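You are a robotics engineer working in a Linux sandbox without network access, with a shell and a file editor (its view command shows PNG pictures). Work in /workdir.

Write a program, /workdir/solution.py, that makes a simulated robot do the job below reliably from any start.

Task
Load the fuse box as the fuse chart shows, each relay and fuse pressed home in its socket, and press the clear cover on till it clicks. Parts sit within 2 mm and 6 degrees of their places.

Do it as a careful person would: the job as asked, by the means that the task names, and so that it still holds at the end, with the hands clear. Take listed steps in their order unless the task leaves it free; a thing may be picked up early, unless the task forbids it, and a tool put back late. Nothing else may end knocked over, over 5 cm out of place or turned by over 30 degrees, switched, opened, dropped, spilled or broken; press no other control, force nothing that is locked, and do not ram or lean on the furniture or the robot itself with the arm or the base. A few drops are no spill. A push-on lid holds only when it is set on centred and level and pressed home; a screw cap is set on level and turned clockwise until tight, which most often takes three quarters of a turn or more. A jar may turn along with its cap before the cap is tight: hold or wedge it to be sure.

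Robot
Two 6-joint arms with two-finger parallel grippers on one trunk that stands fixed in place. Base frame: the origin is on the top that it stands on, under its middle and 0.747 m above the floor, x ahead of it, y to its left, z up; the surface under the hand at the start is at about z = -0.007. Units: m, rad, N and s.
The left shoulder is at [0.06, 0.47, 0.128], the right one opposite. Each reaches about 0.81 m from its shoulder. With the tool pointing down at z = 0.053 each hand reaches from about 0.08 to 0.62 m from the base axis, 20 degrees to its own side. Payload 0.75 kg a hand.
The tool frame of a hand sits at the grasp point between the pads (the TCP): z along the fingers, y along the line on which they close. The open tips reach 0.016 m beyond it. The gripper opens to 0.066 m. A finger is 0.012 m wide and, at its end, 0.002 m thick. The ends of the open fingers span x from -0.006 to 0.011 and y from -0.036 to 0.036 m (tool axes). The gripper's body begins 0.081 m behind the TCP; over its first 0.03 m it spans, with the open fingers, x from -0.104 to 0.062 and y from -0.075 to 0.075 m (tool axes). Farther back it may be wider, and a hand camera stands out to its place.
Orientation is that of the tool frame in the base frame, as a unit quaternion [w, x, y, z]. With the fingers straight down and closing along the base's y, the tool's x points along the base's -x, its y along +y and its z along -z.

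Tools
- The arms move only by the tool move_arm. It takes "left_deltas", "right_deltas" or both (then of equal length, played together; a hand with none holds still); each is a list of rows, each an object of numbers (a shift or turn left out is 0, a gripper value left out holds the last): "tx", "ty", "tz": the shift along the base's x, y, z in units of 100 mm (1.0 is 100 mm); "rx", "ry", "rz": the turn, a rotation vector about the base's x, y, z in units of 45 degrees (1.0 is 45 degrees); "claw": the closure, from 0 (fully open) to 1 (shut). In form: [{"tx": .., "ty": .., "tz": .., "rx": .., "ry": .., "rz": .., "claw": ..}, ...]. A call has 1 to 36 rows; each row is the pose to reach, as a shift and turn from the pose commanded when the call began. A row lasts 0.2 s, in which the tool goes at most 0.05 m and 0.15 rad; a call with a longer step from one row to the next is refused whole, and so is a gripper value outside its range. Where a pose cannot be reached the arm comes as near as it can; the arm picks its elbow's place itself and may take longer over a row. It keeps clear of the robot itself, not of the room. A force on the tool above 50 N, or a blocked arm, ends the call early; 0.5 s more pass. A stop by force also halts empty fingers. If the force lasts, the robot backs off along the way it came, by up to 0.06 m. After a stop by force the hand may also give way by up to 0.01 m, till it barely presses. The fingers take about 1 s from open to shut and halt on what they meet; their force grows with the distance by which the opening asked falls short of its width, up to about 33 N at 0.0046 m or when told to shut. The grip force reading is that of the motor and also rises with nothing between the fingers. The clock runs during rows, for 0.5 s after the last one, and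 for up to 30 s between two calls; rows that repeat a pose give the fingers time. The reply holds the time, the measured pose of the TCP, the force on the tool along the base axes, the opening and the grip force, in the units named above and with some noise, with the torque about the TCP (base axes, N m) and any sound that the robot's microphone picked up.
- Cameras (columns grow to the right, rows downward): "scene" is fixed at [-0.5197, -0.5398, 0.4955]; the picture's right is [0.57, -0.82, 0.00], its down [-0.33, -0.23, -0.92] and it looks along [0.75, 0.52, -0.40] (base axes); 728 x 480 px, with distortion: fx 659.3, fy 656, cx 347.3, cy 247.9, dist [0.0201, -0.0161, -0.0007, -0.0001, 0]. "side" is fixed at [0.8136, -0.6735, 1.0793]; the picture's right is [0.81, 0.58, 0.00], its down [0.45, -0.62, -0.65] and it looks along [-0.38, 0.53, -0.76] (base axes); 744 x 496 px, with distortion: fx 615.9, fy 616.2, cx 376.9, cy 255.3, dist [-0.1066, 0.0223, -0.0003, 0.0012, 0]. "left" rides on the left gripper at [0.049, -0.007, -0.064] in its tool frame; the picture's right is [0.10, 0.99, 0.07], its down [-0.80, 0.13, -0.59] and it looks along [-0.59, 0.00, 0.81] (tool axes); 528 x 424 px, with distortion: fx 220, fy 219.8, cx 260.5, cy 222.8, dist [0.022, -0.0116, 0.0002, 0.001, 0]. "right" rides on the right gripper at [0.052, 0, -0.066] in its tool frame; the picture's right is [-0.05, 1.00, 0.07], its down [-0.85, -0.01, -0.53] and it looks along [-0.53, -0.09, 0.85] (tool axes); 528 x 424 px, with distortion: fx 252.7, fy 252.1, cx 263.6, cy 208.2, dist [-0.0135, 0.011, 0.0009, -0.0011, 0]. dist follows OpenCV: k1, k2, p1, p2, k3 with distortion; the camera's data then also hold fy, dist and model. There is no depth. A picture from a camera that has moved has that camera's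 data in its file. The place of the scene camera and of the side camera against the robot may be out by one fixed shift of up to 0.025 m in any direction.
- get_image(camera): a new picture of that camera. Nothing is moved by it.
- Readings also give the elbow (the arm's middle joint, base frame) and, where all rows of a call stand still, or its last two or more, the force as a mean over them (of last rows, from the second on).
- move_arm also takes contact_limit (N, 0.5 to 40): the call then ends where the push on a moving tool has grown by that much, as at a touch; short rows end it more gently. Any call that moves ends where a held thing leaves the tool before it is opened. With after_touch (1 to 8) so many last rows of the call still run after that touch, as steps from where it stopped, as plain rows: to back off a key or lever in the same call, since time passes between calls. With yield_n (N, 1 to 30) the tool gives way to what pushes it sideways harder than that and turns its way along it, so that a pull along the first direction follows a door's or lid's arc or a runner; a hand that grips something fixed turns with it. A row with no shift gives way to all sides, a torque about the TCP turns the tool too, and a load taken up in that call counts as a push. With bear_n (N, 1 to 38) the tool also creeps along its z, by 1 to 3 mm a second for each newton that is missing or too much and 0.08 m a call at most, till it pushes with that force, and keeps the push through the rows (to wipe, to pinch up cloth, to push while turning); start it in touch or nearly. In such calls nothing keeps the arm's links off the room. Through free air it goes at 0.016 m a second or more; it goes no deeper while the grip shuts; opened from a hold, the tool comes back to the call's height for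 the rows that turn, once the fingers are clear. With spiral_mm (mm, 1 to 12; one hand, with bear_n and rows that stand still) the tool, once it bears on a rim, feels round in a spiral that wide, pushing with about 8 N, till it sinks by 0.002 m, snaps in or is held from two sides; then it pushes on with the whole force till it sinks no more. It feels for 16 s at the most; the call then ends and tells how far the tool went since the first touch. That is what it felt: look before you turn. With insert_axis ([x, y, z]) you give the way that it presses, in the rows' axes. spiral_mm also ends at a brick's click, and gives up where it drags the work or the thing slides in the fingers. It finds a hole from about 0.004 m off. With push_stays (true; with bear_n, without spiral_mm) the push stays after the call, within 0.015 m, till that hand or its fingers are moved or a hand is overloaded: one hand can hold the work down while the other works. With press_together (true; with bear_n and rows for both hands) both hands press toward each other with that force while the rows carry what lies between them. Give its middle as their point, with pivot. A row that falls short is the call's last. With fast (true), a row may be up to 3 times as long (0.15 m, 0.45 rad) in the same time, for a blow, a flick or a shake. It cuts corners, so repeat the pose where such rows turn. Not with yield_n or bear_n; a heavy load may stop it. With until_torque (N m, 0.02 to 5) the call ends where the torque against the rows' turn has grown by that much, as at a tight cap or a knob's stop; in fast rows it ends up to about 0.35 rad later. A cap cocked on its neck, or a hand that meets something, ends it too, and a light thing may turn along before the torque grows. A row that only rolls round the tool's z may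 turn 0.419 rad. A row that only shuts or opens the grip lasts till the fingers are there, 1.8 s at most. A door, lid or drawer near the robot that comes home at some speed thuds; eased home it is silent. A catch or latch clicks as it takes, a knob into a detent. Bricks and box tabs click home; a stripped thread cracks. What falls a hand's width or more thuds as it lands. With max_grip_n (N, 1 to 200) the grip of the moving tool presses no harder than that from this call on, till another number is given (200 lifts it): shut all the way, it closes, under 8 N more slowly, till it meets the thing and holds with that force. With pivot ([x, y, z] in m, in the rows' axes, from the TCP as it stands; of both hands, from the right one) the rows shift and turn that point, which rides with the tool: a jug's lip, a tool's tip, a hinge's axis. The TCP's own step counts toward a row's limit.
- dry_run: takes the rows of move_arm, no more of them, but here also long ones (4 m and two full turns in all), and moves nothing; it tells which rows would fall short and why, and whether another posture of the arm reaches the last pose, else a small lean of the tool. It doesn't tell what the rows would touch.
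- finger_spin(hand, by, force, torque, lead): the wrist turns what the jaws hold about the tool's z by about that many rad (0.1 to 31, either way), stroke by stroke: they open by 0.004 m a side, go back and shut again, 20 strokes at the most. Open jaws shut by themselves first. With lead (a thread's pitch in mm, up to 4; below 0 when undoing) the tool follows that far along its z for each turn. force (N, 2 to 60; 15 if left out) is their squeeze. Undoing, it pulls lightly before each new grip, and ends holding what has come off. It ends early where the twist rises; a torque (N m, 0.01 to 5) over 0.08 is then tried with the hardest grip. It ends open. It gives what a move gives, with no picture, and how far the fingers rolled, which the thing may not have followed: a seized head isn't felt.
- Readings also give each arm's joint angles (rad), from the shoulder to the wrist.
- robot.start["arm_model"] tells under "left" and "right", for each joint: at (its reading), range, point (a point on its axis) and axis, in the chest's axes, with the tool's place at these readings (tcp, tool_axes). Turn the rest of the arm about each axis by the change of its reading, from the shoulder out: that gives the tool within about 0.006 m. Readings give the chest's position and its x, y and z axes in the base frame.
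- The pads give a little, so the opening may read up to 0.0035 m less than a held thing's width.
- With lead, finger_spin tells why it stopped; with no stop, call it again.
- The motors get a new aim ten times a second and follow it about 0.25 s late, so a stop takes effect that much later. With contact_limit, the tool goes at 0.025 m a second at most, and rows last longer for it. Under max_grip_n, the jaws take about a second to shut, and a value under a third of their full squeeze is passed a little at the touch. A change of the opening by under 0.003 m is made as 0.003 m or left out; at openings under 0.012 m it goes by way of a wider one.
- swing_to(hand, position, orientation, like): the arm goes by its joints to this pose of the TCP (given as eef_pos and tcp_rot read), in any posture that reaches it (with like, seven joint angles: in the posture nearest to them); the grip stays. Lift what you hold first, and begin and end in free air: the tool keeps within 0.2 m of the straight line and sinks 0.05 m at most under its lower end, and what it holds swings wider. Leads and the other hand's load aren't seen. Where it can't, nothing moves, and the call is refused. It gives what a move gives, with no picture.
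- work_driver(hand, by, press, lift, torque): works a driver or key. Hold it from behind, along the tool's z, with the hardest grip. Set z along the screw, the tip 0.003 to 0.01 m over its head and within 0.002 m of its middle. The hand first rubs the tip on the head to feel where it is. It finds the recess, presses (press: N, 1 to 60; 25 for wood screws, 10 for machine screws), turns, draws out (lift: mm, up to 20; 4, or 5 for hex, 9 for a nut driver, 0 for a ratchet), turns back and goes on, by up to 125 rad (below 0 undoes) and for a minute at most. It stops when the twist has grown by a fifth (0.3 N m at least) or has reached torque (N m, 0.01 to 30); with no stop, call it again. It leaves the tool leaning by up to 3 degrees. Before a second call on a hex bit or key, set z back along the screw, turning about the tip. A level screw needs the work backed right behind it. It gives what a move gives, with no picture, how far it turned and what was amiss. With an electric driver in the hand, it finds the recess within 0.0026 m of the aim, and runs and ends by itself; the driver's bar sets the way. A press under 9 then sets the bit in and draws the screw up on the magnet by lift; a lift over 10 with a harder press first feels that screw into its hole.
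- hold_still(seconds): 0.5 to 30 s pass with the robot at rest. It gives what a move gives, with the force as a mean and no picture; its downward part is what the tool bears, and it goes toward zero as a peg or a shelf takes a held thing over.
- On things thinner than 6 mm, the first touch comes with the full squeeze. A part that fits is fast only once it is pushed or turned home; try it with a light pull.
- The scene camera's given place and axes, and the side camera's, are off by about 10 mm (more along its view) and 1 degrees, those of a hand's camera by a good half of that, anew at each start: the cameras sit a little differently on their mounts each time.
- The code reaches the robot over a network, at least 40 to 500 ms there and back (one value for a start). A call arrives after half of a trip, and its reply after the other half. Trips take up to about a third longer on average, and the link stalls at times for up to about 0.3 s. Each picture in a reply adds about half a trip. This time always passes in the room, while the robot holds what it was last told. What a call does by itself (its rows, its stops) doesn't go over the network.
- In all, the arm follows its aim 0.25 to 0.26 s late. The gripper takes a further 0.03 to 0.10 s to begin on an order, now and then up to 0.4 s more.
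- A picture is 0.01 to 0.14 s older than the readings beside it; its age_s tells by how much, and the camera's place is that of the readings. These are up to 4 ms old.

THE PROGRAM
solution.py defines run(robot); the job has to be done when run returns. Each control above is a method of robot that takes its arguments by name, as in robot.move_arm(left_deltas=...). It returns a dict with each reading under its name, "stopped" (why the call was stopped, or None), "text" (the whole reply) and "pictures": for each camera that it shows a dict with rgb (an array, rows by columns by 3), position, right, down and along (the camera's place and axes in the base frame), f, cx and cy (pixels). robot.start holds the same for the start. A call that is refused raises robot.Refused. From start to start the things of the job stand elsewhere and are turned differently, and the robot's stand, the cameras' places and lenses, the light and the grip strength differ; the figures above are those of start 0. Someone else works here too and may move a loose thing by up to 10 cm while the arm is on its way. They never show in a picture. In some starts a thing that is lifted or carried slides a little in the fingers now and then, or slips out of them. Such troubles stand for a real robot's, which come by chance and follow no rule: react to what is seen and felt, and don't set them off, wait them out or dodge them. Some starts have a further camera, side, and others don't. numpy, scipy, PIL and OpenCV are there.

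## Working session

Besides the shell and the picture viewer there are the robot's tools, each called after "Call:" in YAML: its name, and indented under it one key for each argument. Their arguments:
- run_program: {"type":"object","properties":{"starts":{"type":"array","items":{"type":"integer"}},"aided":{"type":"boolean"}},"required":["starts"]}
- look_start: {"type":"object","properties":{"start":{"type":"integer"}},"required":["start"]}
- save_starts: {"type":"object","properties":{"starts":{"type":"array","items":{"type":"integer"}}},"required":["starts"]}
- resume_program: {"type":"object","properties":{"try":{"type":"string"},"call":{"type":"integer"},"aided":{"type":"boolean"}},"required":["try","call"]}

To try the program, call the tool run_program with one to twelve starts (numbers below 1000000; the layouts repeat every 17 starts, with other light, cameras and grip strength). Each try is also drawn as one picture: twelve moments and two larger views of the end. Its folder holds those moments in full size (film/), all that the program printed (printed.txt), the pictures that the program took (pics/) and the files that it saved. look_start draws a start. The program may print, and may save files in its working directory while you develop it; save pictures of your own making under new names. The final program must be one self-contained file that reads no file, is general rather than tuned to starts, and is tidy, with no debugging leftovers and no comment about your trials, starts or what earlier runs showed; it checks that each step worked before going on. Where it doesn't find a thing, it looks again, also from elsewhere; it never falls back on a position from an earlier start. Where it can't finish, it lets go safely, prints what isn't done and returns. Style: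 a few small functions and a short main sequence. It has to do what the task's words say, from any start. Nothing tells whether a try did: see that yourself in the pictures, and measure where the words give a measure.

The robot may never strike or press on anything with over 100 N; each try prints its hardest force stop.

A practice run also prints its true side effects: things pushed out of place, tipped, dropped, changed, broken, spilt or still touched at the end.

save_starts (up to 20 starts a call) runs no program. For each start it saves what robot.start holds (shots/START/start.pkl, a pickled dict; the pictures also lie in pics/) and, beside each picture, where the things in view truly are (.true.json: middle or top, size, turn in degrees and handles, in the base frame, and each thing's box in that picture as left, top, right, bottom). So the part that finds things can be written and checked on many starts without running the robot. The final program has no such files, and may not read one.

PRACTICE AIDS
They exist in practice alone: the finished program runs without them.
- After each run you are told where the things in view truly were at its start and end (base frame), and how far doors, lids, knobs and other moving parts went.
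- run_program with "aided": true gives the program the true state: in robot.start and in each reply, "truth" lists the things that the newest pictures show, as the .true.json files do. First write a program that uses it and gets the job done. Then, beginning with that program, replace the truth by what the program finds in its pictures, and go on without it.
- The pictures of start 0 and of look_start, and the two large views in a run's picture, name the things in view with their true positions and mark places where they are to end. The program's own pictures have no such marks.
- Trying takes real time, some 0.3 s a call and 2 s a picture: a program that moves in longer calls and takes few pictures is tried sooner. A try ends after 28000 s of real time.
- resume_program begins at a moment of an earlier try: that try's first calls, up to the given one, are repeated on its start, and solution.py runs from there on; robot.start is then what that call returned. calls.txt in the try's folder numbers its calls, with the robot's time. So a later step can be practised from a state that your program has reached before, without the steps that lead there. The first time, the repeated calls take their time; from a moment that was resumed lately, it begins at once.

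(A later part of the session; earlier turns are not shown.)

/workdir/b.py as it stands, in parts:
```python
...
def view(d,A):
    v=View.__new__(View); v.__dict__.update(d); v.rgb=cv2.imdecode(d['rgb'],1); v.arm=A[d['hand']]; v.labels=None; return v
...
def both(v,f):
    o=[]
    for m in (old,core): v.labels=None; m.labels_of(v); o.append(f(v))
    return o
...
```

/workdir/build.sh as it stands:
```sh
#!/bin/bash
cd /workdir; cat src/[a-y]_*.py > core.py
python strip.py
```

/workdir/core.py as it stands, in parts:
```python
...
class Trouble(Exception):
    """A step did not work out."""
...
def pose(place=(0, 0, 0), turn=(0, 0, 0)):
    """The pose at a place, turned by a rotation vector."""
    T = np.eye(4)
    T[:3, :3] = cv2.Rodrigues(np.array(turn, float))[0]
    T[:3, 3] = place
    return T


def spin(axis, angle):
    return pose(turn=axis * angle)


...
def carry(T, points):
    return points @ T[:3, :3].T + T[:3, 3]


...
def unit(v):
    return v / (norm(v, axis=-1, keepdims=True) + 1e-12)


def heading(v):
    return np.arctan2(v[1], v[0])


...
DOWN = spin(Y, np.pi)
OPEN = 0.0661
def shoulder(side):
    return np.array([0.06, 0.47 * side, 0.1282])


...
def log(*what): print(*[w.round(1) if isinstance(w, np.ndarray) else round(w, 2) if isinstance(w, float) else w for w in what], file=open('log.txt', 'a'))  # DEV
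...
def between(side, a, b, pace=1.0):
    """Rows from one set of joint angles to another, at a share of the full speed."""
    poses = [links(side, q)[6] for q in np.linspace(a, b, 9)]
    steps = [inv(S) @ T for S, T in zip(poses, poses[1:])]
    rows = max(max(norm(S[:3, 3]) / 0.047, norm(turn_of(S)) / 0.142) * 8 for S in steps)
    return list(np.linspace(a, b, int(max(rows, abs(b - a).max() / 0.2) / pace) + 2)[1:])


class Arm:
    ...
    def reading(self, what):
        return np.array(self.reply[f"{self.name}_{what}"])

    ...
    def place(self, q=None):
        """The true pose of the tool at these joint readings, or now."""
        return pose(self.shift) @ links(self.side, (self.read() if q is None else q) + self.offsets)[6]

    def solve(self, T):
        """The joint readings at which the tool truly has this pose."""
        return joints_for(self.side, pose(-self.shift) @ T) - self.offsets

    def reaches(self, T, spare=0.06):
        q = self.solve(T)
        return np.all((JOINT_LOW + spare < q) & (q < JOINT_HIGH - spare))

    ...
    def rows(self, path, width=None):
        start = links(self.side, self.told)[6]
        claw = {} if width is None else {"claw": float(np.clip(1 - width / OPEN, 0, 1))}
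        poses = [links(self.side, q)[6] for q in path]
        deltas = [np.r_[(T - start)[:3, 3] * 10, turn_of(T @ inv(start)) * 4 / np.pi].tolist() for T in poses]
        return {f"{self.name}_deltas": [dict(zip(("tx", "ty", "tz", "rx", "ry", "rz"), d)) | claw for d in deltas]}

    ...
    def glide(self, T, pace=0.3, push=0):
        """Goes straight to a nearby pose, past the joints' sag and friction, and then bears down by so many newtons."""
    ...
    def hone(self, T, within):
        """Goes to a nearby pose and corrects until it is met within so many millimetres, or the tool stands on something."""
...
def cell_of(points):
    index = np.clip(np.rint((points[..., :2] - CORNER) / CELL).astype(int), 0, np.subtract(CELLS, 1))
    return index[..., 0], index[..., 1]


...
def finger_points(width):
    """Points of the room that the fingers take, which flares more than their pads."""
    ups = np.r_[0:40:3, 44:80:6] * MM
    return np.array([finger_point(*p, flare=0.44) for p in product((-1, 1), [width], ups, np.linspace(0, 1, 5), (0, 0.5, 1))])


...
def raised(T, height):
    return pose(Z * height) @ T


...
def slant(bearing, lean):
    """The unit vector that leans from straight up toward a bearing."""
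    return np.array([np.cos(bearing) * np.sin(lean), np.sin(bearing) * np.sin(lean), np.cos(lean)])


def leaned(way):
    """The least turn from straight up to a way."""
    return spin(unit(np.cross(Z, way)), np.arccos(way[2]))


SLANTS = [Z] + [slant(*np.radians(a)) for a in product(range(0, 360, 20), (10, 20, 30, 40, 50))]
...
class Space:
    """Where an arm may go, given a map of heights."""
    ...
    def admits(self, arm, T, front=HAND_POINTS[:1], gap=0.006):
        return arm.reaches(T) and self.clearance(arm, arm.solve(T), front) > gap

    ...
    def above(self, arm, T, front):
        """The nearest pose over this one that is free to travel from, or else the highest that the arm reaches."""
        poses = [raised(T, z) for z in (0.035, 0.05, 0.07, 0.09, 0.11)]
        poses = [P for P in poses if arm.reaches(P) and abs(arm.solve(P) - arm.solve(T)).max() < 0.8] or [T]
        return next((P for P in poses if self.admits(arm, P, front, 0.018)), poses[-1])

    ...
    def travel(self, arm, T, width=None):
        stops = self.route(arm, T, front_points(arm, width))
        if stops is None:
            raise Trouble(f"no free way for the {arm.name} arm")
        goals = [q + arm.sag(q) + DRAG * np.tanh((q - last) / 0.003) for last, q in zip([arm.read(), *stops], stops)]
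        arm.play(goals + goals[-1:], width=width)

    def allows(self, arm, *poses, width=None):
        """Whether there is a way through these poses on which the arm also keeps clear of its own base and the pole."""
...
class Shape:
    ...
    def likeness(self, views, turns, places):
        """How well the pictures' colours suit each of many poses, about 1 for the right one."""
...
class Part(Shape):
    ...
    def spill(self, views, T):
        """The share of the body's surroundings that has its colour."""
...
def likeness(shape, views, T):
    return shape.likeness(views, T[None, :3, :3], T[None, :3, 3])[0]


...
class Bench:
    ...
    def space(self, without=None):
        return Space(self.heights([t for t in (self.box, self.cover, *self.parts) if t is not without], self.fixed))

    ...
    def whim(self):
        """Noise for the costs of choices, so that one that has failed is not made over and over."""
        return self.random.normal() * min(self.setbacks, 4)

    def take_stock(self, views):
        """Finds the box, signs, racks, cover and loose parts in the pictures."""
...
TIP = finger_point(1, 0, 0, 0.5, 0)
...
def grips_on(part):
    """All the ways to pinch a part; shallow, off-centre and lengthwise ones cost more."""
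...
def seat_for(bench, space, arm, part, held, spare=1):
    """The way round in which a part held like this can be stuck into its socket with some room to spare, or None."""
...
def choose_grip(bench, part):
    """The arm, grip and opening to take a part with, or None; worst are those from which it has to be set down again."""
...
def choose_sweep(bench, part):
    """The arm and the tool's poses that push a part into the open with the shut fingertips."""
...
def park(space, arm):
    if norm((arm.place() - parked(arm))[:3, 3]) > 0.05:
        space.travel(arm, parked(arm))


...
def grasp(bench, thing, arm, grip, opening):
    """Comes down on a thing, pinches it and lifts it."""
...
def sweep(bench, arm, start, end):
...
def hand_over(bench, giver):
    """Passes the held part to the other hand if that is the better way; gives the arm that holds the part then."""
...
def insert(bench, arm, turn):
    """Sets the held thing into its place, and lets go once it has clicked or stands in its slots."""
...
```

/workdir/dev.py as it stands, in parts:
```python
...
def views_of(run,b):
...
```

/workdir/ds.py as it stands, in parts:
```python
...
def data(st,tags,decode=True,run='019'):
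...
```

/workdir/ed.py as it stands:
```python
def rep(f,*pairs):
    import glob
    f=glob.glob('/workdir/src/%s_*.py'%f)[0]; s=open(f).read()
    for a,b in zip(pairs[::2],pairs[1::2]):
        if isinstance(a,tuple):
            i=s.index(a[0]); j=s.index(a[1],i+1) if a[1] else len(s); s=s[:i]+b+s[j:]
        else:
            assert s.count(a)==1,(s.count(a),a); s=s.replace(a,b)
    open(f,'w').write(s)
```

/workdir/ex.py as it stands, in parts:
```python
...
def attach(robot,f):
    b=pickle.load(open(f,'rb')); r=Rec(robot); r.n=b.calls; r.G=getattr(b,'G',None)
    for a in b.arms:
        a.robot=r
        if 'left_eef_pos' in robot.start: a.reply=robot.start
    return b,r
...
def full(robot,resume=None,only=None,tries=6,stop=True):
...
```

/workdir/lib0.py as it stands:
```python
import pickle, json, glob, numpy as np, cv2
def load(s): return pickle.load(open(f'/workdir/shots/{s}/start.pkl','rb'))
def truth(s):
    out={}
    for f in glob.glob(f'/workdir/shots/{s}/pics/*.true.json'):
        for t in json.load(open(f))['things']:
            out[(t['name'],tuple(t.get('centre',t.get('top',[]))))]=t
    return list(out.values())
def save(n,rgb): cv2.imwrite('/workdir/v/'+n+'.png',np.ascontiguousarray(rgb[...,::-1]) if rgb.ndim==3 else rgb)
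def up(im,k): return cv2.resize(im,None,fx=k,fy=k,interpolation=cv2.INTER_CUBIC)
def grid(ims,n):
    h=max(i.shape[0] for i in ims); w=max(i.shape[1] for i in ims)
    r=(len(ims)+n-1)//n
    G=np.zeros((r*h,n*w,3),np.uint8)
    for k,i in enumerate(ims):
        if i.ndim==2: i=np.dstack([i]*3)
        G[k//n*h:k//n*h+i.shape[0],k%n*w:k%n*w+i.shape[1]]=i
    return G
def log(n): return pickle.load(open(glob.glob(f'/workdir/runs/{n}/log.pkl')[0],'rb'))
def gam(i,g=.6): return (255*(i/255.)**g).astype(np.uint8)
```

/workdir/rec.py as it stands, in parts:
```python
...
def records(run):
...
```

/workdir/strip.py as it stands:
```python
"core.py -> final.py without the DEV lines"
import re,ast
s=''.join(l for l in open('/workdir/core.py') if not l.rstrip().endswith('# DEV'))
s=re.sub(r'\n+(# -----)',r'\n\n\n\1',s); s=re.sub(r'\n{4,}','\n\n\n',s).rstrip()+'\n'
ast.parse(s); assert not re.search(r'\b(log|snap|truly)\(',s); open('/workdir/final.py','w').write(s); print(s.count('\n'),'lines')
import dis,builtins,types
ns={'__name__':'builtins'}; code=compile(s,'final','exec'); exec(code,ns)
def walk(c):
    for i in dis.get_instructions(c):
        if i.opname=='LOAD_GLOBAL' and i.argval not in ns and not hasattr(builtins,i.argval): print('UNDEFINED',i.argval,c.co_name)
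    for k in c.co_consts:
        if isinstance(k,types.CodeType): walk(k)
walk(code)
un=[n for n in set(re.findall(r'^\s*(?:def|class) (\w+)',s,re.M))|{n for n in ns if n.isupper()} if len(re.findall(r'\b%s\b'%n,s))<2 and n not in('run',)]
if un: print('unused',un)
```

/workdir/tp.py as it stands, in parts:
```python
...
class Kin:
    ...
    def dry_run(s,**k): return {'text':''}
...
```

View /workdir/v/p.png

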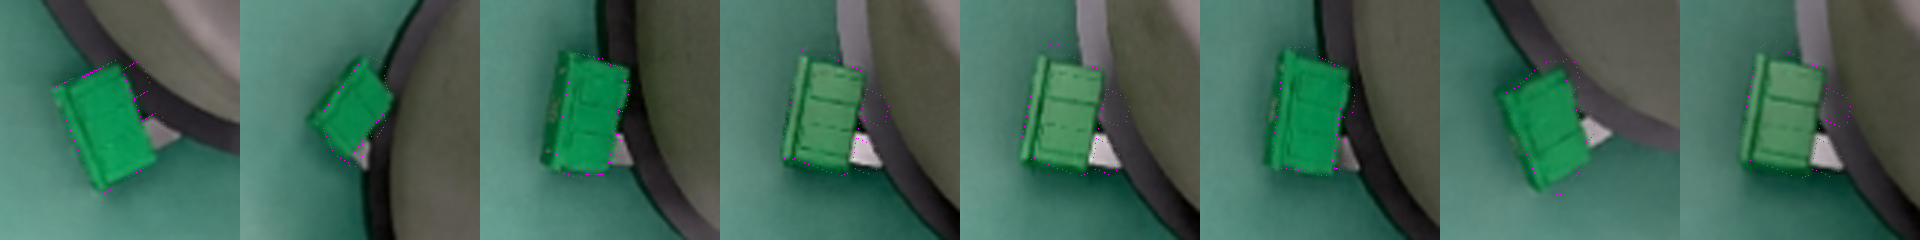

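```bash
cd /workdir && export OMP_NUM_THREADS=1 && cp core.py /tmp/core_old.py && cat > c.py <<'E'
from ed import rep
rep('e','''(chroma > usual_chroma + np.where(bright, 8, 22)),''','''((chroma > usual_chroma + np.where(bright, 8, 22)) | off_hue),''',
'''        tests = {''','''        off_hue = chroma * abs(np.sin(np.radians(hue - table_hue))) > 17
        tests = {''')
rep('g',('''    for way, lean, roll, arm in product(ways, leans''','''        if (all(space.gap'''),'''    for way, lean, roll, aside, arm in product(ways, leans, np.arange(4) * np.pi / 2, (0, -0.25, 0.25), bench.arms):
        first = pose(centre + np.cross(Z, way) * aside * part.size[0]) @ leaned(lean) @ spin(Z, heading(lean) + roll) @ DOWN
        poses = [pose(way * s) @ first @ pose(-TIP) for s in np.linspace(-0.6 * part.size[0] - 0.01, 0.03, 7)]
''',"leans = sorted(SLANTS, key=lambda lean: -room[cell_of(centre + 0.06 * lean)])","leans = sorted(SLANTS, key=lambda lean: -room[cell_of(centre + 0.06 * lean)])[:30:2] + [Z]")
E
python c.py; ./build.sh; cat >> b.py <<'E'
    f=open(d+'/data.pkl','rb'); R=[]
    try:
        while 1:
            s=pickle.load(f)
            if s['tag']=='examine' and 'green' in s['name']:
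                p=[p for p in b.parts if p.name==s['name']][0]
                R+=[both(view(x,A),lambda v:likeness(p,[v],s['T'])-p.spill([v],s['T'])) for x in s['views']]
    except EOFError: print('     close',*['%.1f>%.1f'%tuple(r) for r in R if min(r)<.6 or abs(r[0]-r[1])>.1])
E
python b.py; cat > a.py <<'E'
from dev import *
b=pickle.load(open('runs/032_start35/s1370.pkl','rb')); V=views_of('037_start35',b); p=b.parts[11]
print([round(float(likeness(p,[v],p.T)),2) for v in V if 56<v.n<92])
T=p.T; core.log=lambda *a:0; b.take_stock(V[:24]); p.T=T
Space.allows=lambda s,a,*P,width=0: print(a.name,P[0][:3,2:].T.round(3).ravel(),P[-1][:3,3].round(3)) or True
t=time.time(); choose_sweep(b,p); print(time.time()-t)
E
python a.py 2>&1 | tail -4
```

```text
1802 lines
030_start18 false [148 148] true [99 99] [96 96]
     close
030_start19 false [107 155] true [ 99 100] [ 99 100]
     close
030_start20 false [ 70 130] true [78 95] [ 97 100]
     close 0.9>1.0
030_start24 false [279 308] true [96 98] [97 99]
     close 0.3>0.3
030_start25 false [224 234] true [99 99] [97 97]
     close
030_start40 false [240 244] true [99 99] [100 100]
     close
031_start26 false [63 63] true [96 96] [99 99]
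     close
031_start27 false [113 116] true [97 99] [99 99]
     close
031_start28 false [33 33] true [99 99] [91 91]
     close
031_start31 false [190 193] true [99 99] [96 96]
     close
031_start32 false [145 197] true [ 97 100] [99 99]
     close
031_start33 false [130 189] true [99 99] [89 96]
     close 0.9>1.1
032_start35 false [171 254] true [98 99] [ 99 100]
     close 0.8>1.0 0.8>1.0 0.9>1.0 0.9>1.0 0.9>1.1 0.9>1.0 0.3>0.6 0.6>0.7 0.4>0.6 0.4>0.7 0.5>0.6 0.6>0.6 0.4>0.7 0.4>0.6
[0.69, 0.64, 0.65, 0.77, 0.79, 0.64, 0.69, 0.76]
right [-0.383  0.663 -0.643  0.054 -0.047  0.101] [ 0.089 -0.011  0.011]
0.8811616897583008
```

Call:
resume_program:
  try: "032_start35"
  call: 1370
  aided: true

```text
start 35: the program ran to its end; ended at 2008 s after 276 calls; force stops 0; side effects: none; picture: runs/038_start35/film.png
truly, at the start (base frame, m): fuse box middle [0.269, -0.03, 0.017], turned -81.0 degrees; power relay middle [0.187, 0.103, 0.007], turned -59.0 degrees; micro relay middle [0.441, 0.146, 0.004], turned -162.0 degrees; power relay middle [0.227, 0.342, 0.007], turned -135.0 degrees; micro relay middle [0.348, 0.209, 0.013], turned 120.0 degrees; power relay middle [0.454, 0.009, 0.007], turned 43.0 degrees; large blade fuse middle [0.317, 0.334, 0.01], turned -30.0 degrees; large blade fuse middle [0.221, 0.184, 0.01], turned -81.0 degrees; large blade fuse middle [0.186, 0.249, 0.005], turned -99.0 degrees; large blade fuse middle [0.317, 0.132, 0.01], turned 128.0 degrees; large blade fuse middle [0.414, 0.247, 0.001], turned 26.0 degrees; small blade fuse middle [0.077, -0.335, -0.001], turned -101.0 degrees; small blade fuse middle [0.24, -0.357, 0.009], turned 2.0 degrees; small blade fuse middle [0.313, -0.272, -0.001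], turned 9.0 degrees; small blade fuse middle [0.37, -0.054, -0.001], turned -162.0 degrees; small blade fuse middle [0.261, -0.191, -0.001], turned -51.0 degrees
truly, at the end (base frame, m): fuse box middle [0.268, -0.03, 0.017], turned -81.0 degrees; micro relay middle [0.314, -0.06, 0.045], turned -81.0 degrees; power relay middle [0.32, -0.096, 0.046], turned -81.0 degrees; power relay middle [0.297, 0.048, 0.046], turned -81.0 degrees; large blade fuse middle [0.256, 0.042, 0.042], turned -81.0 degrees; large blade fuse middle [0.262, 0.006, 0.042], turned -81.0 degrees; large blade fuse middle [0.268, -0.03, 0.042], turned -81.0 degrees; large blade fuse middle [0.279, -0.102, 0.042], turned -81.0 degrees; small blade fuse middle [0.049, -0.033, -0.001], turned 32.0 degrees; small blade fuse middle [0.228, -0.021, 0.035], turned -81.0 degrees; small blade fuse middle [0.233, -0.05, 0.035], turned 99.0 degrees; small blade fuse middle [0.242, -0.11, 0.035], turned 99.0 degrees; fuse box cover middle [0.445, -0.349, 0.033], turned -74.0 degrees; fuse holder middle [0.227, -0.392, 0.005], turned -70.0 degrees; relay holder middle [0.275, 0.226, 0.008], turned -81.0 degrees; leaflet middle [0.604, 0.238, 0.139], turned -90.0 degrees
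A step failed: the right arm stopped: out of reach
A step failed: the right arm stopped: out of reach
Not done: green small fuse, cover
time 2008.1
```

```bash
cd /workdir && grep -E "call|again|exam|sweep|dry|STOP|grip|taken" runs/038_start35/log.txt | uniq -c | cut -c1-200 | head -30
```

```text
      1 green small fuse 1719.7 call 1370
      1   again
      1 green small fuse 1769.5 call 1426
      1   examine 0.57 [ 0.3 -0.7 -0.4] [15.6 87.  46.8] z 3.4
      1   examine 0.55 [-0.5 -0.7 -0.5] [ -0.1 100.    0. ] z 0.49
      1   examine 0.56 [-0.6 -0.7 -0.5] [ -0. 100.  -0.] z 0.49
      5 dry
      1   sweep right [[-766.     0.  -642.8]
      1 green small fuse 1818.7 call 1457
      1   again
      1 green small fuse 1876.5 call 1521
      1   examine 0.64 [ 0.2 -0.7  1.1] [ -0. 100.   0.] z 1.7
      1   examine 0.64 [ 0.2 -0.7  1.1] [ -0. 100.  -0.] z 1.69
      1   examine 0.62 [ 0.1 -0.6  0.6] [  0. 100.   0.] z 1.19
     19 dry
      1   sweep right [[-586.8  492.4 -642.8]
      1   STOP None ["right hand out of reach, approached as far as the arm can: row 8 (row 8: the arm would meet the robot's body; short by 0.012 m and 0.0 rad)"]
      1 green small fuse 1916.1 call 1557
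      1   again
      1 green small fuse 1972.0 call 1614
      1   examine 0.64 [-0.3 -0.9  0.7] [ -0. 100.   0.] z 1.38
      1   examine 0.67 [-0.2 -0.9  0.9] [  0. 100.   0.] z 1.51
     16 dry
      1   grip right axis 0 cost 10.27 1.86 lean 24.99 A 11.0
      1   STOP None ["right hand out of reach, approached as far as the arm can: row 7 (row 7: the arm would meet the robot's body; short by 0.008 m and 0.0 rad)"]
```

```bash
cd /workdir && export OMP_NUM_THREADS=1 && cat > c.py <<'E'
from ed import rep
rep('d',"arm.rows(path[:36])","arm.rows(path[:36], width)")
rep('g',("def choose_sweep","def choose_cover_grip"),'''def choose_drag(bench, part):
    """The arm, and the tool's first and last pose, that drag a part into the open with the shut fingertips on its top."""
    space, centre, fingers = bench.space(part), carry(part.T, part.centre), finger_points(0)
    room, top = ndimage.distance_transform_edt(space.maps[0] < centre[2]), centre + Z / max(abs(part.T[2, :3]) / part.size) / 2
    ways = [slant(bearing + 0.3 * bench.whim(), np.pi / 2) for bearing in np.arange(0, 6.2, 0.4)]
    way = max(ways, key=lambda way: (room * bench.bare)[cell_of(centre + way * [[0.02], [0.05]])].sum())
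    leans = sorted(SLANTS, key=lambda lean: -min(room[cell_of(centre + 0.06 * lean)], 22) - lean[2])
    for lean, roll, arm in product(leans, np.arange(4) * np.pi / 2, bench.arms):
        T = leaned(lean) @ spin(Z, heading(lean) + roll) @ DOWN
        T = pose(top + way * 0.002 - min(carry(T, fingers), key=lambda point: point[2])) @ T
        poses = T, raised(T, -0.006), pose(way * 0.04 - Z * 0.006) @ T
        if all(space.admits(arm, P) for P in poses) and space.allows(arm, space.above(arm, T, fingers), *poses, width=0):
            return arm, *poses
    raise Trouble(f"the {part.name} cannot be got at where it lies")


''',"The arm, and the tool's first and last pose, that drag","The arm and the tool's poses that drag")
rep('h',("def sweep(","def let_go"),'''def drag(bench, arm, touching, pressing, end):
    space, bench.stale = bench.space(), True
    log('  drag', arm.name, touching[:3, 2:].T.ravel() * 1e3, end[:3, 3] * 1e3)  # DEV
    park(space, arm.other)
    space.travel(arm, space.above(arm, touching, finger_points(0)), 0)
    arm.hone(raised(touching, 0.004), (1, 1, 3))
    arm.glide(pressing, 0.2)
    arm.glide(end, 0.1)
    arm.glide(space.above(arm, end, finger_points(0)))


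''',"sweep(bench, *choose_sweep(bench, part))","drag(bench, *choose_drag(bench, part))")
E
python c.py; ./build.sh
```

```text
1804 lines
```

Call:
resume_program:
  try: "032_start35"
  call: 1370
  aided: true

```text
start 35: the program ran to its end; ended at 1974 s after 239 calls; force stops 0; side effects: none; picture: runs/039_start35/film.png
truly, at the start (base frame, m): fuse box middle [0.269, -0.03, 0.017], turned -81.0 degrees; power relay middle [0.187, 0.103, 0.007], turned -59.0 degrees; micro relay middle [0.441, 0.146, 0.004], turned -162.0 degrees; power relay middle [0.227, 0.342, 0.007], turned -135.0 degrees; micro relay middle [0.348, 0.209, 0.013], turned 120.0 degrees; power relay middle [0.454, 0.009, 0.007], turned 43.0 degrees; large blade fuse middle [0.317, 0.334, 0.01], turned -30.0 degrees; large blade fuse middle [0.221, 0.184, 0.01], turned -81.0 degrees; large blade fuse middle [0.186, 0.249, 0.005], turned -99.0 degrees; large blade fuse middle [0.317, 0.132, 0.01], turned 128.0 degrees; large blade fuse middle [0.414, 0.247, 0.001], turned 26.0 degrees; small blade fuse middle [0.077, -0.335, -0.001], turned -101.0 degrees; small blade fuse middle [0.24, -0.357, 0.009], turned 2.0 degrees; small blade fuse middle [0.313, -0.272, -0.001], turned 9.0 degrees; small blade fuse middle [0.37, -0.054, -0.001], turned -162.0 degrees; small blade fuse middle [0.261, -0.191, -0.001], turned -51.0 degrees
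truly, at the end (base frame, m): fuse box middle [0.268, -0.03, 0.017], turned -81.0 degrees; micro relay middle [0.314, -0.06, 0.045], turned -81.0 degrees; power relay middle [0.32, -0.096, 0.046], turned -81.0 degrees; power relay middle [0.297, 0.048, 0.046], turned -81.0 degrees; large blade fuse middle [0.256, 0.042, 0.042], turned -81.0 degrees; large blade fuse middle [0.262, 0.006, 0.042], turned -81.0 degrees; large blade fuse middle [0.268, -0.03, 0.042], turned -81.0 degrees; large blade fuse middle [0.279, -0.102, 0.042], turned -81.0 degrees; small blade fuse middle [0.055, -0.018, -0.001], turned 41.0 degrees; small blade fuse middle [0.228, -0.021, 0.035], turned -81.0 degrees; small blade fuse middle [0.233, -0.05, 0.035], turned 99.0 degrees; small blade fuse middle [0.242, -0.11, 0.035], turned 99.0 degrees; fuse box cover middle [0.445, -0.349, 0.033], turned -74.0 degrees; fuse holder middle [0.227, -0.392, 0.005], turned -70.0 degrees; relay holder middle [0.275, 0.226, 0.008], turned -81.0 degrees; leaflet middle [0.604, 0.238, 0.139], turned -90.0 degrees
A step failed: the green small fuse cannot be got at where it lies
A step failed: the right arm stopped: out of reach
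A step failed: the right arm stopped: out of reach
Not done: green small fuse, cover
time 1974.5
```

```bash
cd /workdir && grep -E "call|again|drag|dry|STOP|grip|taken" runs/039_start35/log.txt | uniq -c | cut -c1-200 | head -30
```

```text
      1 green small fuse 1719.7 call 1370
      1   again
      1 green small fuse 1769.6 call 1426
      8 dry
      1 green small fuse 1791.0 call 1446
      3 dry
      1   drag right [-604.   219.8 -766.    61.3  -22.9   19.3] [ 95.3 -44.   13.3]
      1   STOP None ["right hand out of reach, approached as far as the arm can: row 6 (row 6: the arm would meet the robot's body; short by 0.012 m and 0.0 rad)"]
      1 green small fuse 1820.6 call 1466
      1   again
      1 green small fuse 1879.8 call 1531
      3 dry
      1   drag right [-604.   219.8 -766.    61.   -23.2   18.6] [ 93.3 -46.9  12.6]
      1   STOP None ["right hand out of reach, approached as far as the arm can: row 6 (row 6: the arm would meet the robot's body; short by 0.007 m and 0.0 rad)"]
      1 green small fuse 1909.4 call 1551
      1   again
```

```bash
cd /workdir && export OMP_NUM_THREADS=1 && cat > a.py <<'E'
from dev import *
for n,(name,kw,r) in enumerate(records('039_start35')):
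    if 1456<=n+1370<=1466 and name!='get_image':
        d=kw.get('right_deltas') or kw.get('left_deltas') or [{}]
        print(n+1370,name,len(d),[[round(x.get(k,0)*100) for k in('tx','ty','tz')] for x in d[-7:]],r['text'][:210] if name=='dry_run' else np.array(r['right_eef_pos']))
E
python a.py
```

```text
1456 dry_run 12 [[65, 324, 67], [43, 281, 19], [23, 217, -8], [8, 141, -10], [0, 65, 17], [-1, 59, -23], [-7, 58, -28]] every row is in reach
1457 move_arm 26 [[11, 152, 9], [6, 124, 14], [3, 95, 23], [0, 67, 35], [0, 65, 9], [-1, 62, -17], [-1, 62, -17]] [0.0916 0.0246 0.0353]
1459 dry_run 15 [[12, -37, 67], [-31, -50, 105], [-31, -50, 70], [-30, -51, -21], [-30, -51, -28], [4, -71, -28], [-2, -68, -32]] right hand would fall short: row 12, 13, 14, 15 (row 12: the arm would meet the robot's body; short by 0.05 m and 0.0 rad; another posture of the arm reaches the last pose)
1460 dry_run 11 [[-39, -167, 121], [-44, -105, 100], [-30, -48, 70], [-29, -48, -21], [-29, -48, -27], [6, -69, -28], [-1, -66, -32]] right hand would fall short: row 8, 9 (row 8: the arm would meet the robot's body; short by 0.044 m and 0.0 rad; another posture of the arm reaches the last pose)
1461 dry_run 13 [[-60, -420, -44], [-125, -463, -68], [-199, -491, -95], [-200, -491, -185], [-200, -491, -191], [-166, -512, -191], [-172, -509, -195]] left hand would fall short: row 8, 9, 10, 11, 12, 13 (row 8: the arm would meet the other arm; short by 0.056 m and 0.279 rad; no clear posture reaches the last pose from here; it does with the tool turned by [
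1462 dry_run 10 [[-14, -206, 143], [-30, -124, 114], [-33, -45, 71], [-32, -44, -20], [-32, -44, -26], [2, -65, -26], [-4, -62, -30]] every row is in reach
1463 move_arm 19 [[-18, -177, 141], [-24, -148, 132], [-28, -120, 121], [-30, -93, 109], [-31, -65, 95], [-30, -39, 79], [-30, -39, 79]] [ 0.0575 -0.0159  0.111 ]
1464 move_arm 9 [[0, -2, -35], [1, -2, -47], [1, -2, -58], [1, -2, -69], [2, -3, -80], [2, -3, -91], [2, -3, -91]] [ 0.0608 -0.0137  0.0575]
1465 swing_to 1 [[0, 0, 0]] [ 0.0609 -0.0137  0.0571]
1466 swing_to 1 [[0, 0, 0]] [ 0.0609 -0.0137  0.0571]
```

```bash
cd /workdir && export OMP_NUM_THREADS=1 && cat > c.py <<'E'
from ed import rep
rep('d',("        stops += [arm.solve(T) for T in (*poses[1:]","        text = "),'''        ends = [arm.solve(T) for T in (*poses, nearer)]
        path = [q for a, b in zip([arm.told, *stops], stops) for q in between(arm.side, a, b, 3)]
        path += [q for a, b in zip(ends, ends[1:]) for q in between(arm.side, a, b, 0.35)]
''')
rep('g',('''        poses = T, raised(T, -0.006)''','''    raise Trouble(f"the {part.name} cannot be got'''),'''        out = pose(way * 0.04) @ T
        poses = space.above(arm, out, fingers), raised(out, 0.015), raised(T, 0.004), raised(T, -0.006), raised(out, -0.006)
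        if all(space.admits(arm, P) for P in poses) and space.allows(arm, *poses, width=0):
            return arm, *poses
''',"np.arange(4) * np.pi / 2, bench.arms):\n        T = leaned","np.arange(8) * np.pi / 4, bench.arms):\n        T = leaned")
rep('h',("def drag(","def let_go"),'''def drag(bench, arm, above, beside, over, pressing, end):
    space, bench.stale = bench.space(), True
    log('  drag', arm.name, over[:3, 2:].T.ravel() * 1e3, end[:3, 3] * 1e3)  # DEV
    park(space, arm.other)
    space.travel(arm, above, 0)
    arm.glide(beside)
    arm.hone(over, (1, 1, 3))
    arm.glide(pressing, 0.2)
    arm.glide(end, 0.1)
    arm.glide(above)


''')
E
python c.py; ./build.sh
```

```text
1807 lines
```

Call:
resume_program:
  try: "032_start35"
  call: 1370
  aided: true

```text
start 35: the program ran to its end; ended at 2029 s after 298 calls; force stops 0; side effects: none; picture: runs/040_start35/film.png
truly, at the start (base frame, m): fuse box middle [0.269, -0.03, 0.017], turned -81.0 degrees; power relay middle [0.187, 0.103, 0.007], turned -59.0 degrees; micro relay middle [0.441, 0.146, 0.004], turned -162.0 degrees; power relay middle [0.227, 0.342, 0.007], turned -135.0 degrees; micro relay middle [0.348, 0.209, 0.013], turned 120.0 degrees; power relay middle [0.454, 0.009, 0.007], turned 43.0 degrees; large blade fuse middle [0.317, 0.334, 0.01], turned -30.0 degrees; large blade fuse middle [0.221, 0.184, 0.01], turned -81.0 degrees; large blade fuse middle [0.186, 0.249, 0.005], turned -99.0 degrees; large blade fuse middle [0.317, 0.132, 0.01], turned 128.0 degrees; large blade fuse middle [0.414, 0.247, 0.001], turned 26.0 degrees; small blade fuse middle [0.077, -0.335, -0.001], turned -101.0 degrees; small blade fuse middle [0.24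, -0.357, 0.009], turned 2.0 degrees; small blade fuse middle [0.313, -0.272, -0.001], turned 9.0 degrees; small blade fuse middle [0.37, -0.054, -0.001], turned -162.0 degrees; small blade fuse middle [0.261, -0.191, -0.001], turned -51.0 degrees
truly, at the end (base frame, m): fuse box middle [0.268, -0.03, 0.017], turned -81.0 degrees; micro relay middle [0.314, -0.06, 0.045], turned -81.0 degrees; power relay middle [0.32, -0.096, 0.046], turned -81.0 degrees; power relay middle [0.297, 0.048, 0.046], turned -81.0 degrees; large blade fuse middle [0.256, 0.042, 0.042], turned -81.0 degrees; large blade fuse middle [0.262, 0.006, 0.042], turned -81.0 degrees; large blade fuse middle [0.268, -0.03, 0.042], turned -81.0 degrees; large blade fuse middle [0.279, -0.102, 0.042], turned -81.0 degrees; small blade fuse middle [0.054, -0.015, -0.001], turned 55.0 degrees; small blade fuse middle [0.228, -0.021, 0.035], turned -81.0 degrees; small blade fuse middle [0.233, -0.05, 0.035], turned 99.0 degrees; small blade fuse middle [0.242, -0.11, 0.035], turned 99.0 degrees; fuse box cover middle [0.445, -0.349, 0.033], turned -74.0 degrees; fuse holder middle [0.227, -0.392, 0.005], turned -70.0 degrees; relay holder middle [0.275, 0.226, 0.008], turned -81.0 degrees; leaflet middle [0.604, 0.238, 0.139], turned -90.0 degrees
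Not done: green small fuse, cover
time 2029.5
```

```bash
cd /workdir && grep -E "call|again|drag|dry|STOP|grip|taken" runs/040_start35/log.txt | uniq -c | cut -c1-200 | head -30
```

```text
      1 green small fuse 1719.7 call 1370
      1   again
      1 green small fuse 1769.5 call 1426
      1 dry
      1   drag right [-586.8  492.4 -642.8   63.3  -25.3   22.1] [101.7 -36.5  12.1]
      1 green small fuse 1805.8 call 1446
      1   again
      1 green small fuse 1863.1 call 1510
     13 dry
      1   drag right [-586.8  492.4 -642.8   61.6  -23.8   23.8] [ 98.4 -39.6  13.8]
      1   STOP None ["right hand out of reach, approached as far as the arm can: row 1 (row 1: the arm would meet the robot's body; short by 0.009 m and 0.017 rad)"]
      1   STOP None ["right hand out of reach, approached as far as the arm can: row 1 (row 1: the arm would meet the robot's body; short by 0.006 m and 0.017 rad)"]
      1 green small fuse 1903.8 call 1548
      1   again
      1 green small fuse 1959.1 call 1604
     15 dry
      1   drag right [-321.4  556.7 -766.    56.   -25.9   22. ] [ 95.9 -28.2  12. ]
      1   STOP None ["right hand out of reach, approached as far as the arm can: row 5 (row 5: the arm would meet the robot's body; short by 0.006 m and 0.0 rad)"]
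      1   STOP None ["right hand out of reach, approached as far as the arm can: row 2 (row 2: the arm would meet the robot's body; short by 0.007 m and 0.0 rad)"]
      1   STOP None ["right hand out of reach, approached as far as the arm can: row 2 (row 2: the arm would meet the robot's body; short by 0.008 m and 0.017 rad)"]
      1   STOP None ["right hand out of reach, approached as far as the arm can: row 2 (row 2: the arm would meet the robot's body; short by 0.006 m and 0.017 rad)"]
      1   STOP None ["right hand out of reach, approached as far as the arm can: row 2 (row 2: the arm would meet the robot's body; short by 0.007 m and 0.0 rad)"]
      1   STOP None ["right hand out of reach, approached as far as the arm can: row 2 (row 2: the arm would meet the robot's body; short by 0.008 m and 0.017 rad)"]
      2   STOP None ["right hand out of reach, approached as far as the arm can: row 2 (row 2: the arm would meet the robot's body; short by 0.007 m and 0.017 rad)"]
      1   STOP None ["right hand out of reach, approached as far as the arm can: row 2 (row 2: the arm would meet the robot's body; short by 0.006 m and 0.017 rad)"]
      1   STOP None ["right hand out of reach, approached as far as the arm can: row 4 (row 4: the arm would meet the robot's body; short by 0.005 m and 0.017 rad)"]
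```

```bash
cd /workdir && export OMP_NUM_THREADS=1 && cat > a.py <<'E'
from dev import *
b=pickle.load(open('runs/032_start35/s1370.pkl','rb')); a=b.arms[1]
print(carry(b.parts[11].T,b.parts[11].centre),b.table)
for n,(name,kw,r) in enumerate(records('040_start35')):
    if (1440<=n+1370<=1446 or 1541<=n+1370<=1548) and name=='move_arm':
        a.reply=r; P=carry(a.place(),finger_points(0)); t=[t for t in r['truth'] if t['centre'][0]<.1]
        print(n+1370,(P[P[:,2].argmin()]*1e3).round(1),a.reading('contact_force'),[((carry(b.G,np.array(x['centre']))*1e3).round(),x['yaw']) for x in t])
E
python a.py
```

```text
[ 0.0562 -0.0206  0.0012] -0.004202109041252634
1441 [ 96.6 -32.2  36.6] [0.1 0.6 3.5] [(array([ 54., -19.,  -2.]), 41.0)]
1442 [ 96.9 -33.6  15.7] [0.2 1.8 3.3] [(array([ 54., -19.,  -2.]), 41.0)]
1443 [ 58.4 -22.2   5. ] [1.7 0.8 3.3] [(array([ 54., -19.,  -2.]), 41.0)]
1444 [ 57.6 -19.3   2.6] [-1.2 -3.2 10.4] [(array([ 54., -19.,  -2.]), 41.0)]
1445 [ 76.5 -28.9  -1.9] [-9.9 -0.2  8.3] [(array([ 53., -18.,  -2.]), 54.0)]
1446 [100.6 -32.3  34.5] [-0.4 -1.  -5.5] [(array([ 53., -18.,  -2.]), 54.0)]
1543 [ 58.7 -20.5   5.6] [-0.2 -0.9 -0.6] [(array([ 53., -18.,  -2.]), 54.0)]
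1546 [ 57.  -16.5   2.7] [-0.6 -5.9 10.1] [(array([ 52., -18.,  -2.]), 54.0)]
1547 [ 74.4 -31.3  -1.9] [-7.7  7.2  4.3] [(array([ 53., -17.,  -2.]), 55.0)]
1548 [ 97.6 -36.3  38.2] [-1.3 -1.6 -4.4] [(array([ 53., -17.,  -2.]), 55.0)]
```

```bash
cd /workdir && export OMP_NUM_THREADS=1 && cat > solution.py <<'E'
import sys; sys.path.insert(0,'/workdir')
from ex import *
import re
def run(robot):
    b,r=attach(robot,'/workdir/runs/032_start35/s1370.pkl'); p=b.parts[11]; a=b.arms[1]; b.space().travel(a,pose((.14,-.12,.12))@spin(Z,1.3)@DOWN,.03)
    for g in grips_on(p):
        T=p.T@g.T; lean=np.degrees(np.arccos(-T[2,2]))
        if g.cost<.45 and g.axis==0 and 29<lean<57 and g.T[2,2]<0 and a.reaches(T):
            o=[]
            for sp in (.004,.011):
                t=robot.dry_run(**a.rows([a.solve(T@pose(-Z*s*.008)) for s in range(9,-1,-1)],g.width+sp))['text']; o.append(t[28:75].split('(')[0])
            print(round(lean),'B' if g.T[2,0]>0 else 'A',o,b.space(p).admits(a,T))
E
```

```text
(no output)
```

Call:
resume_program:
  try: "032_start35"
  call: 1370
  aided: true

```text
start 35: the program ran to its end; ended at 1725 s after 25 calls; force stops 0; side effects: none; picture: runs/041_start35/film.png
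truly, at the start (base frame, m): fuse box middle [0.269, -0.03, 0.017], turned -81.0 degrees; power relay middle [0.187, 0.103, 0.007], turned -59.0 degrees; micro relay middle [0.441, 0.146, 0.004], turned -162.0 degrees; power relay middle [0.227, 0.342, 0.007], turned -135.0 degrees; micro relay middle [0.348, 0.209, 0.013], turned 120.0 degrees; power relay middle [0.454, 0.009, 0.007], turned 43.0 degrees; large blade fuse middle [0.317, 0.334, 0.01], turned -30.0 degrees; large blade fuse middle [0.221, 0.184, 0.01], turned -81.0 degrees; large blade fuse middle [0.186, 0.249, 0.005], turned -99.0 degrees; large blade fuse middle [0.317, 0.132, 0.01], turned 128.0 degrees; large blade fuse middle [0.414, 0.247, 0.001], turned 26.0 degrees; small blade fuse middle [0.077, -0.335, -0.001], turned -101.0 degrees; small blade fuse middle [0.24, -0.357, 0.009], turned 2.0 degrees; small blade fuse middle [0.313, -0.272, -0.001], turned 9.0 degrees; small blade fuse middle [0.37, -0.054, -0.001], turned -162.0 degrees; small blade fuse middle [0.261, -0.191, -0.001], turned -51.0 degrees
truly, at the end (base frame, m): fuse box middle [0.268, -0.03, 0.017], turned -81.0 degrees; power relay middle [0.308, -0.024, 0.045], turned -81.0 degrees; micro relay middle [0.314, -0.06, 0.045], turned -81.0 degrees; power relay middle [0.32, -0.096, 0.046], turned -81.0 degrees; power relay middle [0.297, 0.048, 0.046], turned -81.0 degrees; large blade fuse middle [0.256, 0.042, 0.042], turned -81.0 degrees; large blade fuse middle [0.262, 0.006, 0.042], turned -81.0 degrees; large blade fuse middle [0.268, -0.03, 0.042], turned -81.0 degrees; large blade fuse middle [0.274, -0.066, 0.042], turned -81.0 degrees; large blade fuse middle [0.279, -0.102, 0.042], turned -81.0 degrees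; small blade fuse middle [0.219, 0.038, 0.035], turned 99.0 degrees; small blade fuse middle [0.055, -0.018, -0.001], turned 41.0 degrees; small blade fuse middle [0.228, -0.021, 0.035], turned -81.0 degrees; small blade fuse middle [0.233, -0.05, 0.035], turned 99.0 degrees; small blade fuse middle [0.238, -0.08, 0.036], turned -81.0 degrees; small blade fuse middle [0.242, -0.11, 0.035], turned 99.0 degrees
32 A [' row 8, 9, 10 ', ' row 8, 9, 10 '] True
32 B [' row 8, 9, 10 ', ' row 8, 9, 10 '] False
37 A ['', ''] True
37 B ['', ''] False
42 A ['', ''] True
42 B ['', ''] True
47 A ['', ''] False
47 B ['', ''] True
52 A ['', ''] False
52 B ['', ''] True
57 A ['', ''] False
57 B ['', ''] False
```

```bash
cd /workdir && export OMP_NUM_THREADS=1 && cat > c.py <<'E'
from ed import rep
rep('g',("    return None\n\n\ndef choose_drag","def choose_cover_grip"),'''    raise Trouble(f"the {part.name} cannot be gripped where it lies")


''',"to take a part with, or None; worst are","to take a part with; worst are","sorted((option for option in options if option[0] < 22), key","sorted(options, key")
rep('h',("def drag(","def let_go"),"",("    choice = choose_grip","    turn = seat_for(bench, bench.space()"),'''    arm, grip, opening = choose_grip(bench, part)
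    grasp(bench, part, arm, grip, opening)
    arm = hand_over(bench, arm)
''',"    up = unit(Z - T[2, 1] * T[:3, 1])\n","    up = way_out(T) - way_out(T) @ T[:3, 1] * T[:3, 1]\n","hover = pose(up * (carry","hover = pose(up / up[2] * (carry")
rep('d',"def parked(",'''def way_out(T):
    """The way by which the tool leaves a low pose: upward, and outward too from under the bulging foot of the pole."""
    return Z + unit(T[:3, 3] * (1, 1, 0)) * (norm(T[:2, 3]) < 0.1)


def parked(''',"poses = [raised(T, z) for z in (0.035","poses = [pose(way_out(T) * z) @ T for z in (0.035",
('def leaned(way)','SLANTS = '),'',
('''            T = (pose(target + way * distance * farther''','''            if self.admits(arm, T, finger_points(OPEN)'''),
'''            T = (pose(target + way * distance * farther, unit(np.cross(Z, way)) * np.arccos(way[2]))
                 @ spin(Z, heading(target - shoulder(arm.side)) + roll + more) @ DOWN @ spin(Y, 0.19) @ pose(-arm.mount[:3, 3]))
''')
E
python c.py; ./build.sh; cat > solution.py <<'E'
import sys; sys.path.insert(0,'/workdir')
from ex import *
import ex
def run(robot):
    old=ex.attach
    def att(*a):
        b,r=old(*a); b.stale=True; return b,r
    ex.attach=att
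    full(robot,resume='/workdir/runs/032_start35/s1370.pkl',tries=6,stop=True)
E
```

```text
1777 lines
```

Call:
resume_program:
  try: "032_start35"
  call: 1370
  aided: true

```text
start 35: the program ran to its end; ended at 2002 s after 290 calls; force stops 0; side effects: none; picture: runs/042_start35/film.png
truly, at the start (base frame, m): fuse box middle [0.269, -0.03, 0.017], turned -81.0 degrees; power relay middle [0.187, 0.103, 0.007], turned -59.0 degrees; micro relay middle [0.441, 0.146, 0.004], turned -162.0 degrees; power relay middle [0.227, 0.342, 0.007], turned -135.0 degrees; micro relay middle [0.348, 0.209, 0.013], turned 120.0 degrees; power relay middle [0.454, 0.009, 0.007], turned 43.0 degrees; large blade fuse middle [0.317, 0.334, 0.01], turned -30.0 degrees; large blade fuse middle [0.221, 0.184, 0.01], turned -81.0 degrees; large blade fuse middle [0.186, 0.249, 0.005], turned -99.0 degrees; large blade fuse middle [0.317, 0.132, 0.01], turned 128.0 degrees; large blade fuse middle [0.414, 0.247, 0.001], turned 26.0 degrees; small blade fuse middle [0.077, -0.335, -0.001], turned -101.0 degrees; small blade fuse middle [0.24, -0.357, 0.009], turned 2.0 degrees; small blade fuse middle [0.313, -0.272, -0.001], turned 9.0 degrees; small blade fuse middle [0.37, -0.054, -0.001], turned -162.0 degrees; small blade fuse middle [0.261, -0.191, -0.001], turned -51.0 degrees
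truly, at the end (base frame, m): fuse box middle [0.268, -0.03, 0.017], turned -81.0 degrees; micro relay middle [0.314, -0.06, 0.045], turned -81.0 degrees; power relay middle [0.32, -0.096, 0.046], turned -81.0 degrees; power relay middle [0.297, 0.048, 0.046], turned -81.0 degrees; large blade fuse middle [0.256, 0.042, 0.042], turned -81.0 degrees; large blade fuse middle [0.262, 0.006, 0.042], turned -81.0 degrees; large blade fuse middle [0.268, -0.03, 0.042], turned -81.0 degrees; large blade fuse middle [0.279, -0.102, 0.042], turned -81.0 degrees; small blade fuse middle [0.055, -0.012, -0.001], turned 30.0 degrees; small blade fuse middle [0.228, -0.021, 0.035], turned -81.0 degrees; small blade fuse middle [0.233, -0.05, 0.035], turned 99.0 degrees; small blade fuse middle [0.242, -0.11, 0.035], turned 99.0 degrees; fuse box cover middle [0.445, -0.349, 0.033], turned -74.0 degrees; fuse holder middle [0.227, -0.392, 0.005], turned -70.0 degrees; relay holder middle [0.275, 0.226, 0.008], turned -81.0 degrees; leaflet middle [0.604, 0.238, 0.139], turned -90.0 degrees
A step failed: the right arm stopped: stopped in row 3 (right hand): the held thing l
A step failed: the green small fuse did not sit right in the fingers
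A step failed: the green small fuse cannot be gripped where it lies
Not done: green small fuse, cover
time 2001.5
```

```bash
cd /workdir && grep -E "call|again|dry|STOP|grip|taken|down" runs/042_start35/log.txt | uniq -c | cut -c1-160 | head -20
```

```text
      1 green small fuse 1719.7 call 1370
      1   again
      1 green small fuse 1769.5 call 1426
      1   grip right axis 0 cost 79.7 1.27 lean 55.02 B 4.0
      1   down [ 5.1 -1.3  2.3] [-0.4  1.9 -3. ]
      1   STOP stopped in row 3 (right hand): the held thing left the tool; the commanded pose is now the measured one []
      1 green small fuse 1806.1 call 1450
      1   again
      1 green small fuse 1863.8 call 1514
      1   grip right axis 0 cost 79.83 2.42 lean 47.04 B 7.0
      1   STOP None ["right hand out of reach, approached as far as the arm can: row 2 (row 2: the arm would meet the robot's body; short by 0.006 m and 0.0 rad
      1   STOP None ["right hand out of reach, approached as far as the arm can: row 2 (row 2: the arm would meet the robot's body; short by 0.004 m and 0.0 rad
      1   STOP None ["right hand out of reach, approached as far as the arm can: row 2 (row 2: the arm would meet the robot's body; short by 0.003 m and 0.0 rad
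      1   STOP None ["right hand out of reach, approached as far as the arm can: row 2 (row 2: the arm would meet the robot's body; short by 0.005 m and 0.017 r
      1   STOP None ["right hand out of reach, approached as far as the arm can: row 2 (row 2: the arm would meet the robot's body; short by 0.004 m and 0.017 r
      1   down [ 1.9 -0.6  1.5] [ 2.4 -7.6  7.3]
      1 green small fuse 1915.0 call 1552
      1   again
      1 green small fuse 1972.3 call 1609
     38 dry
```

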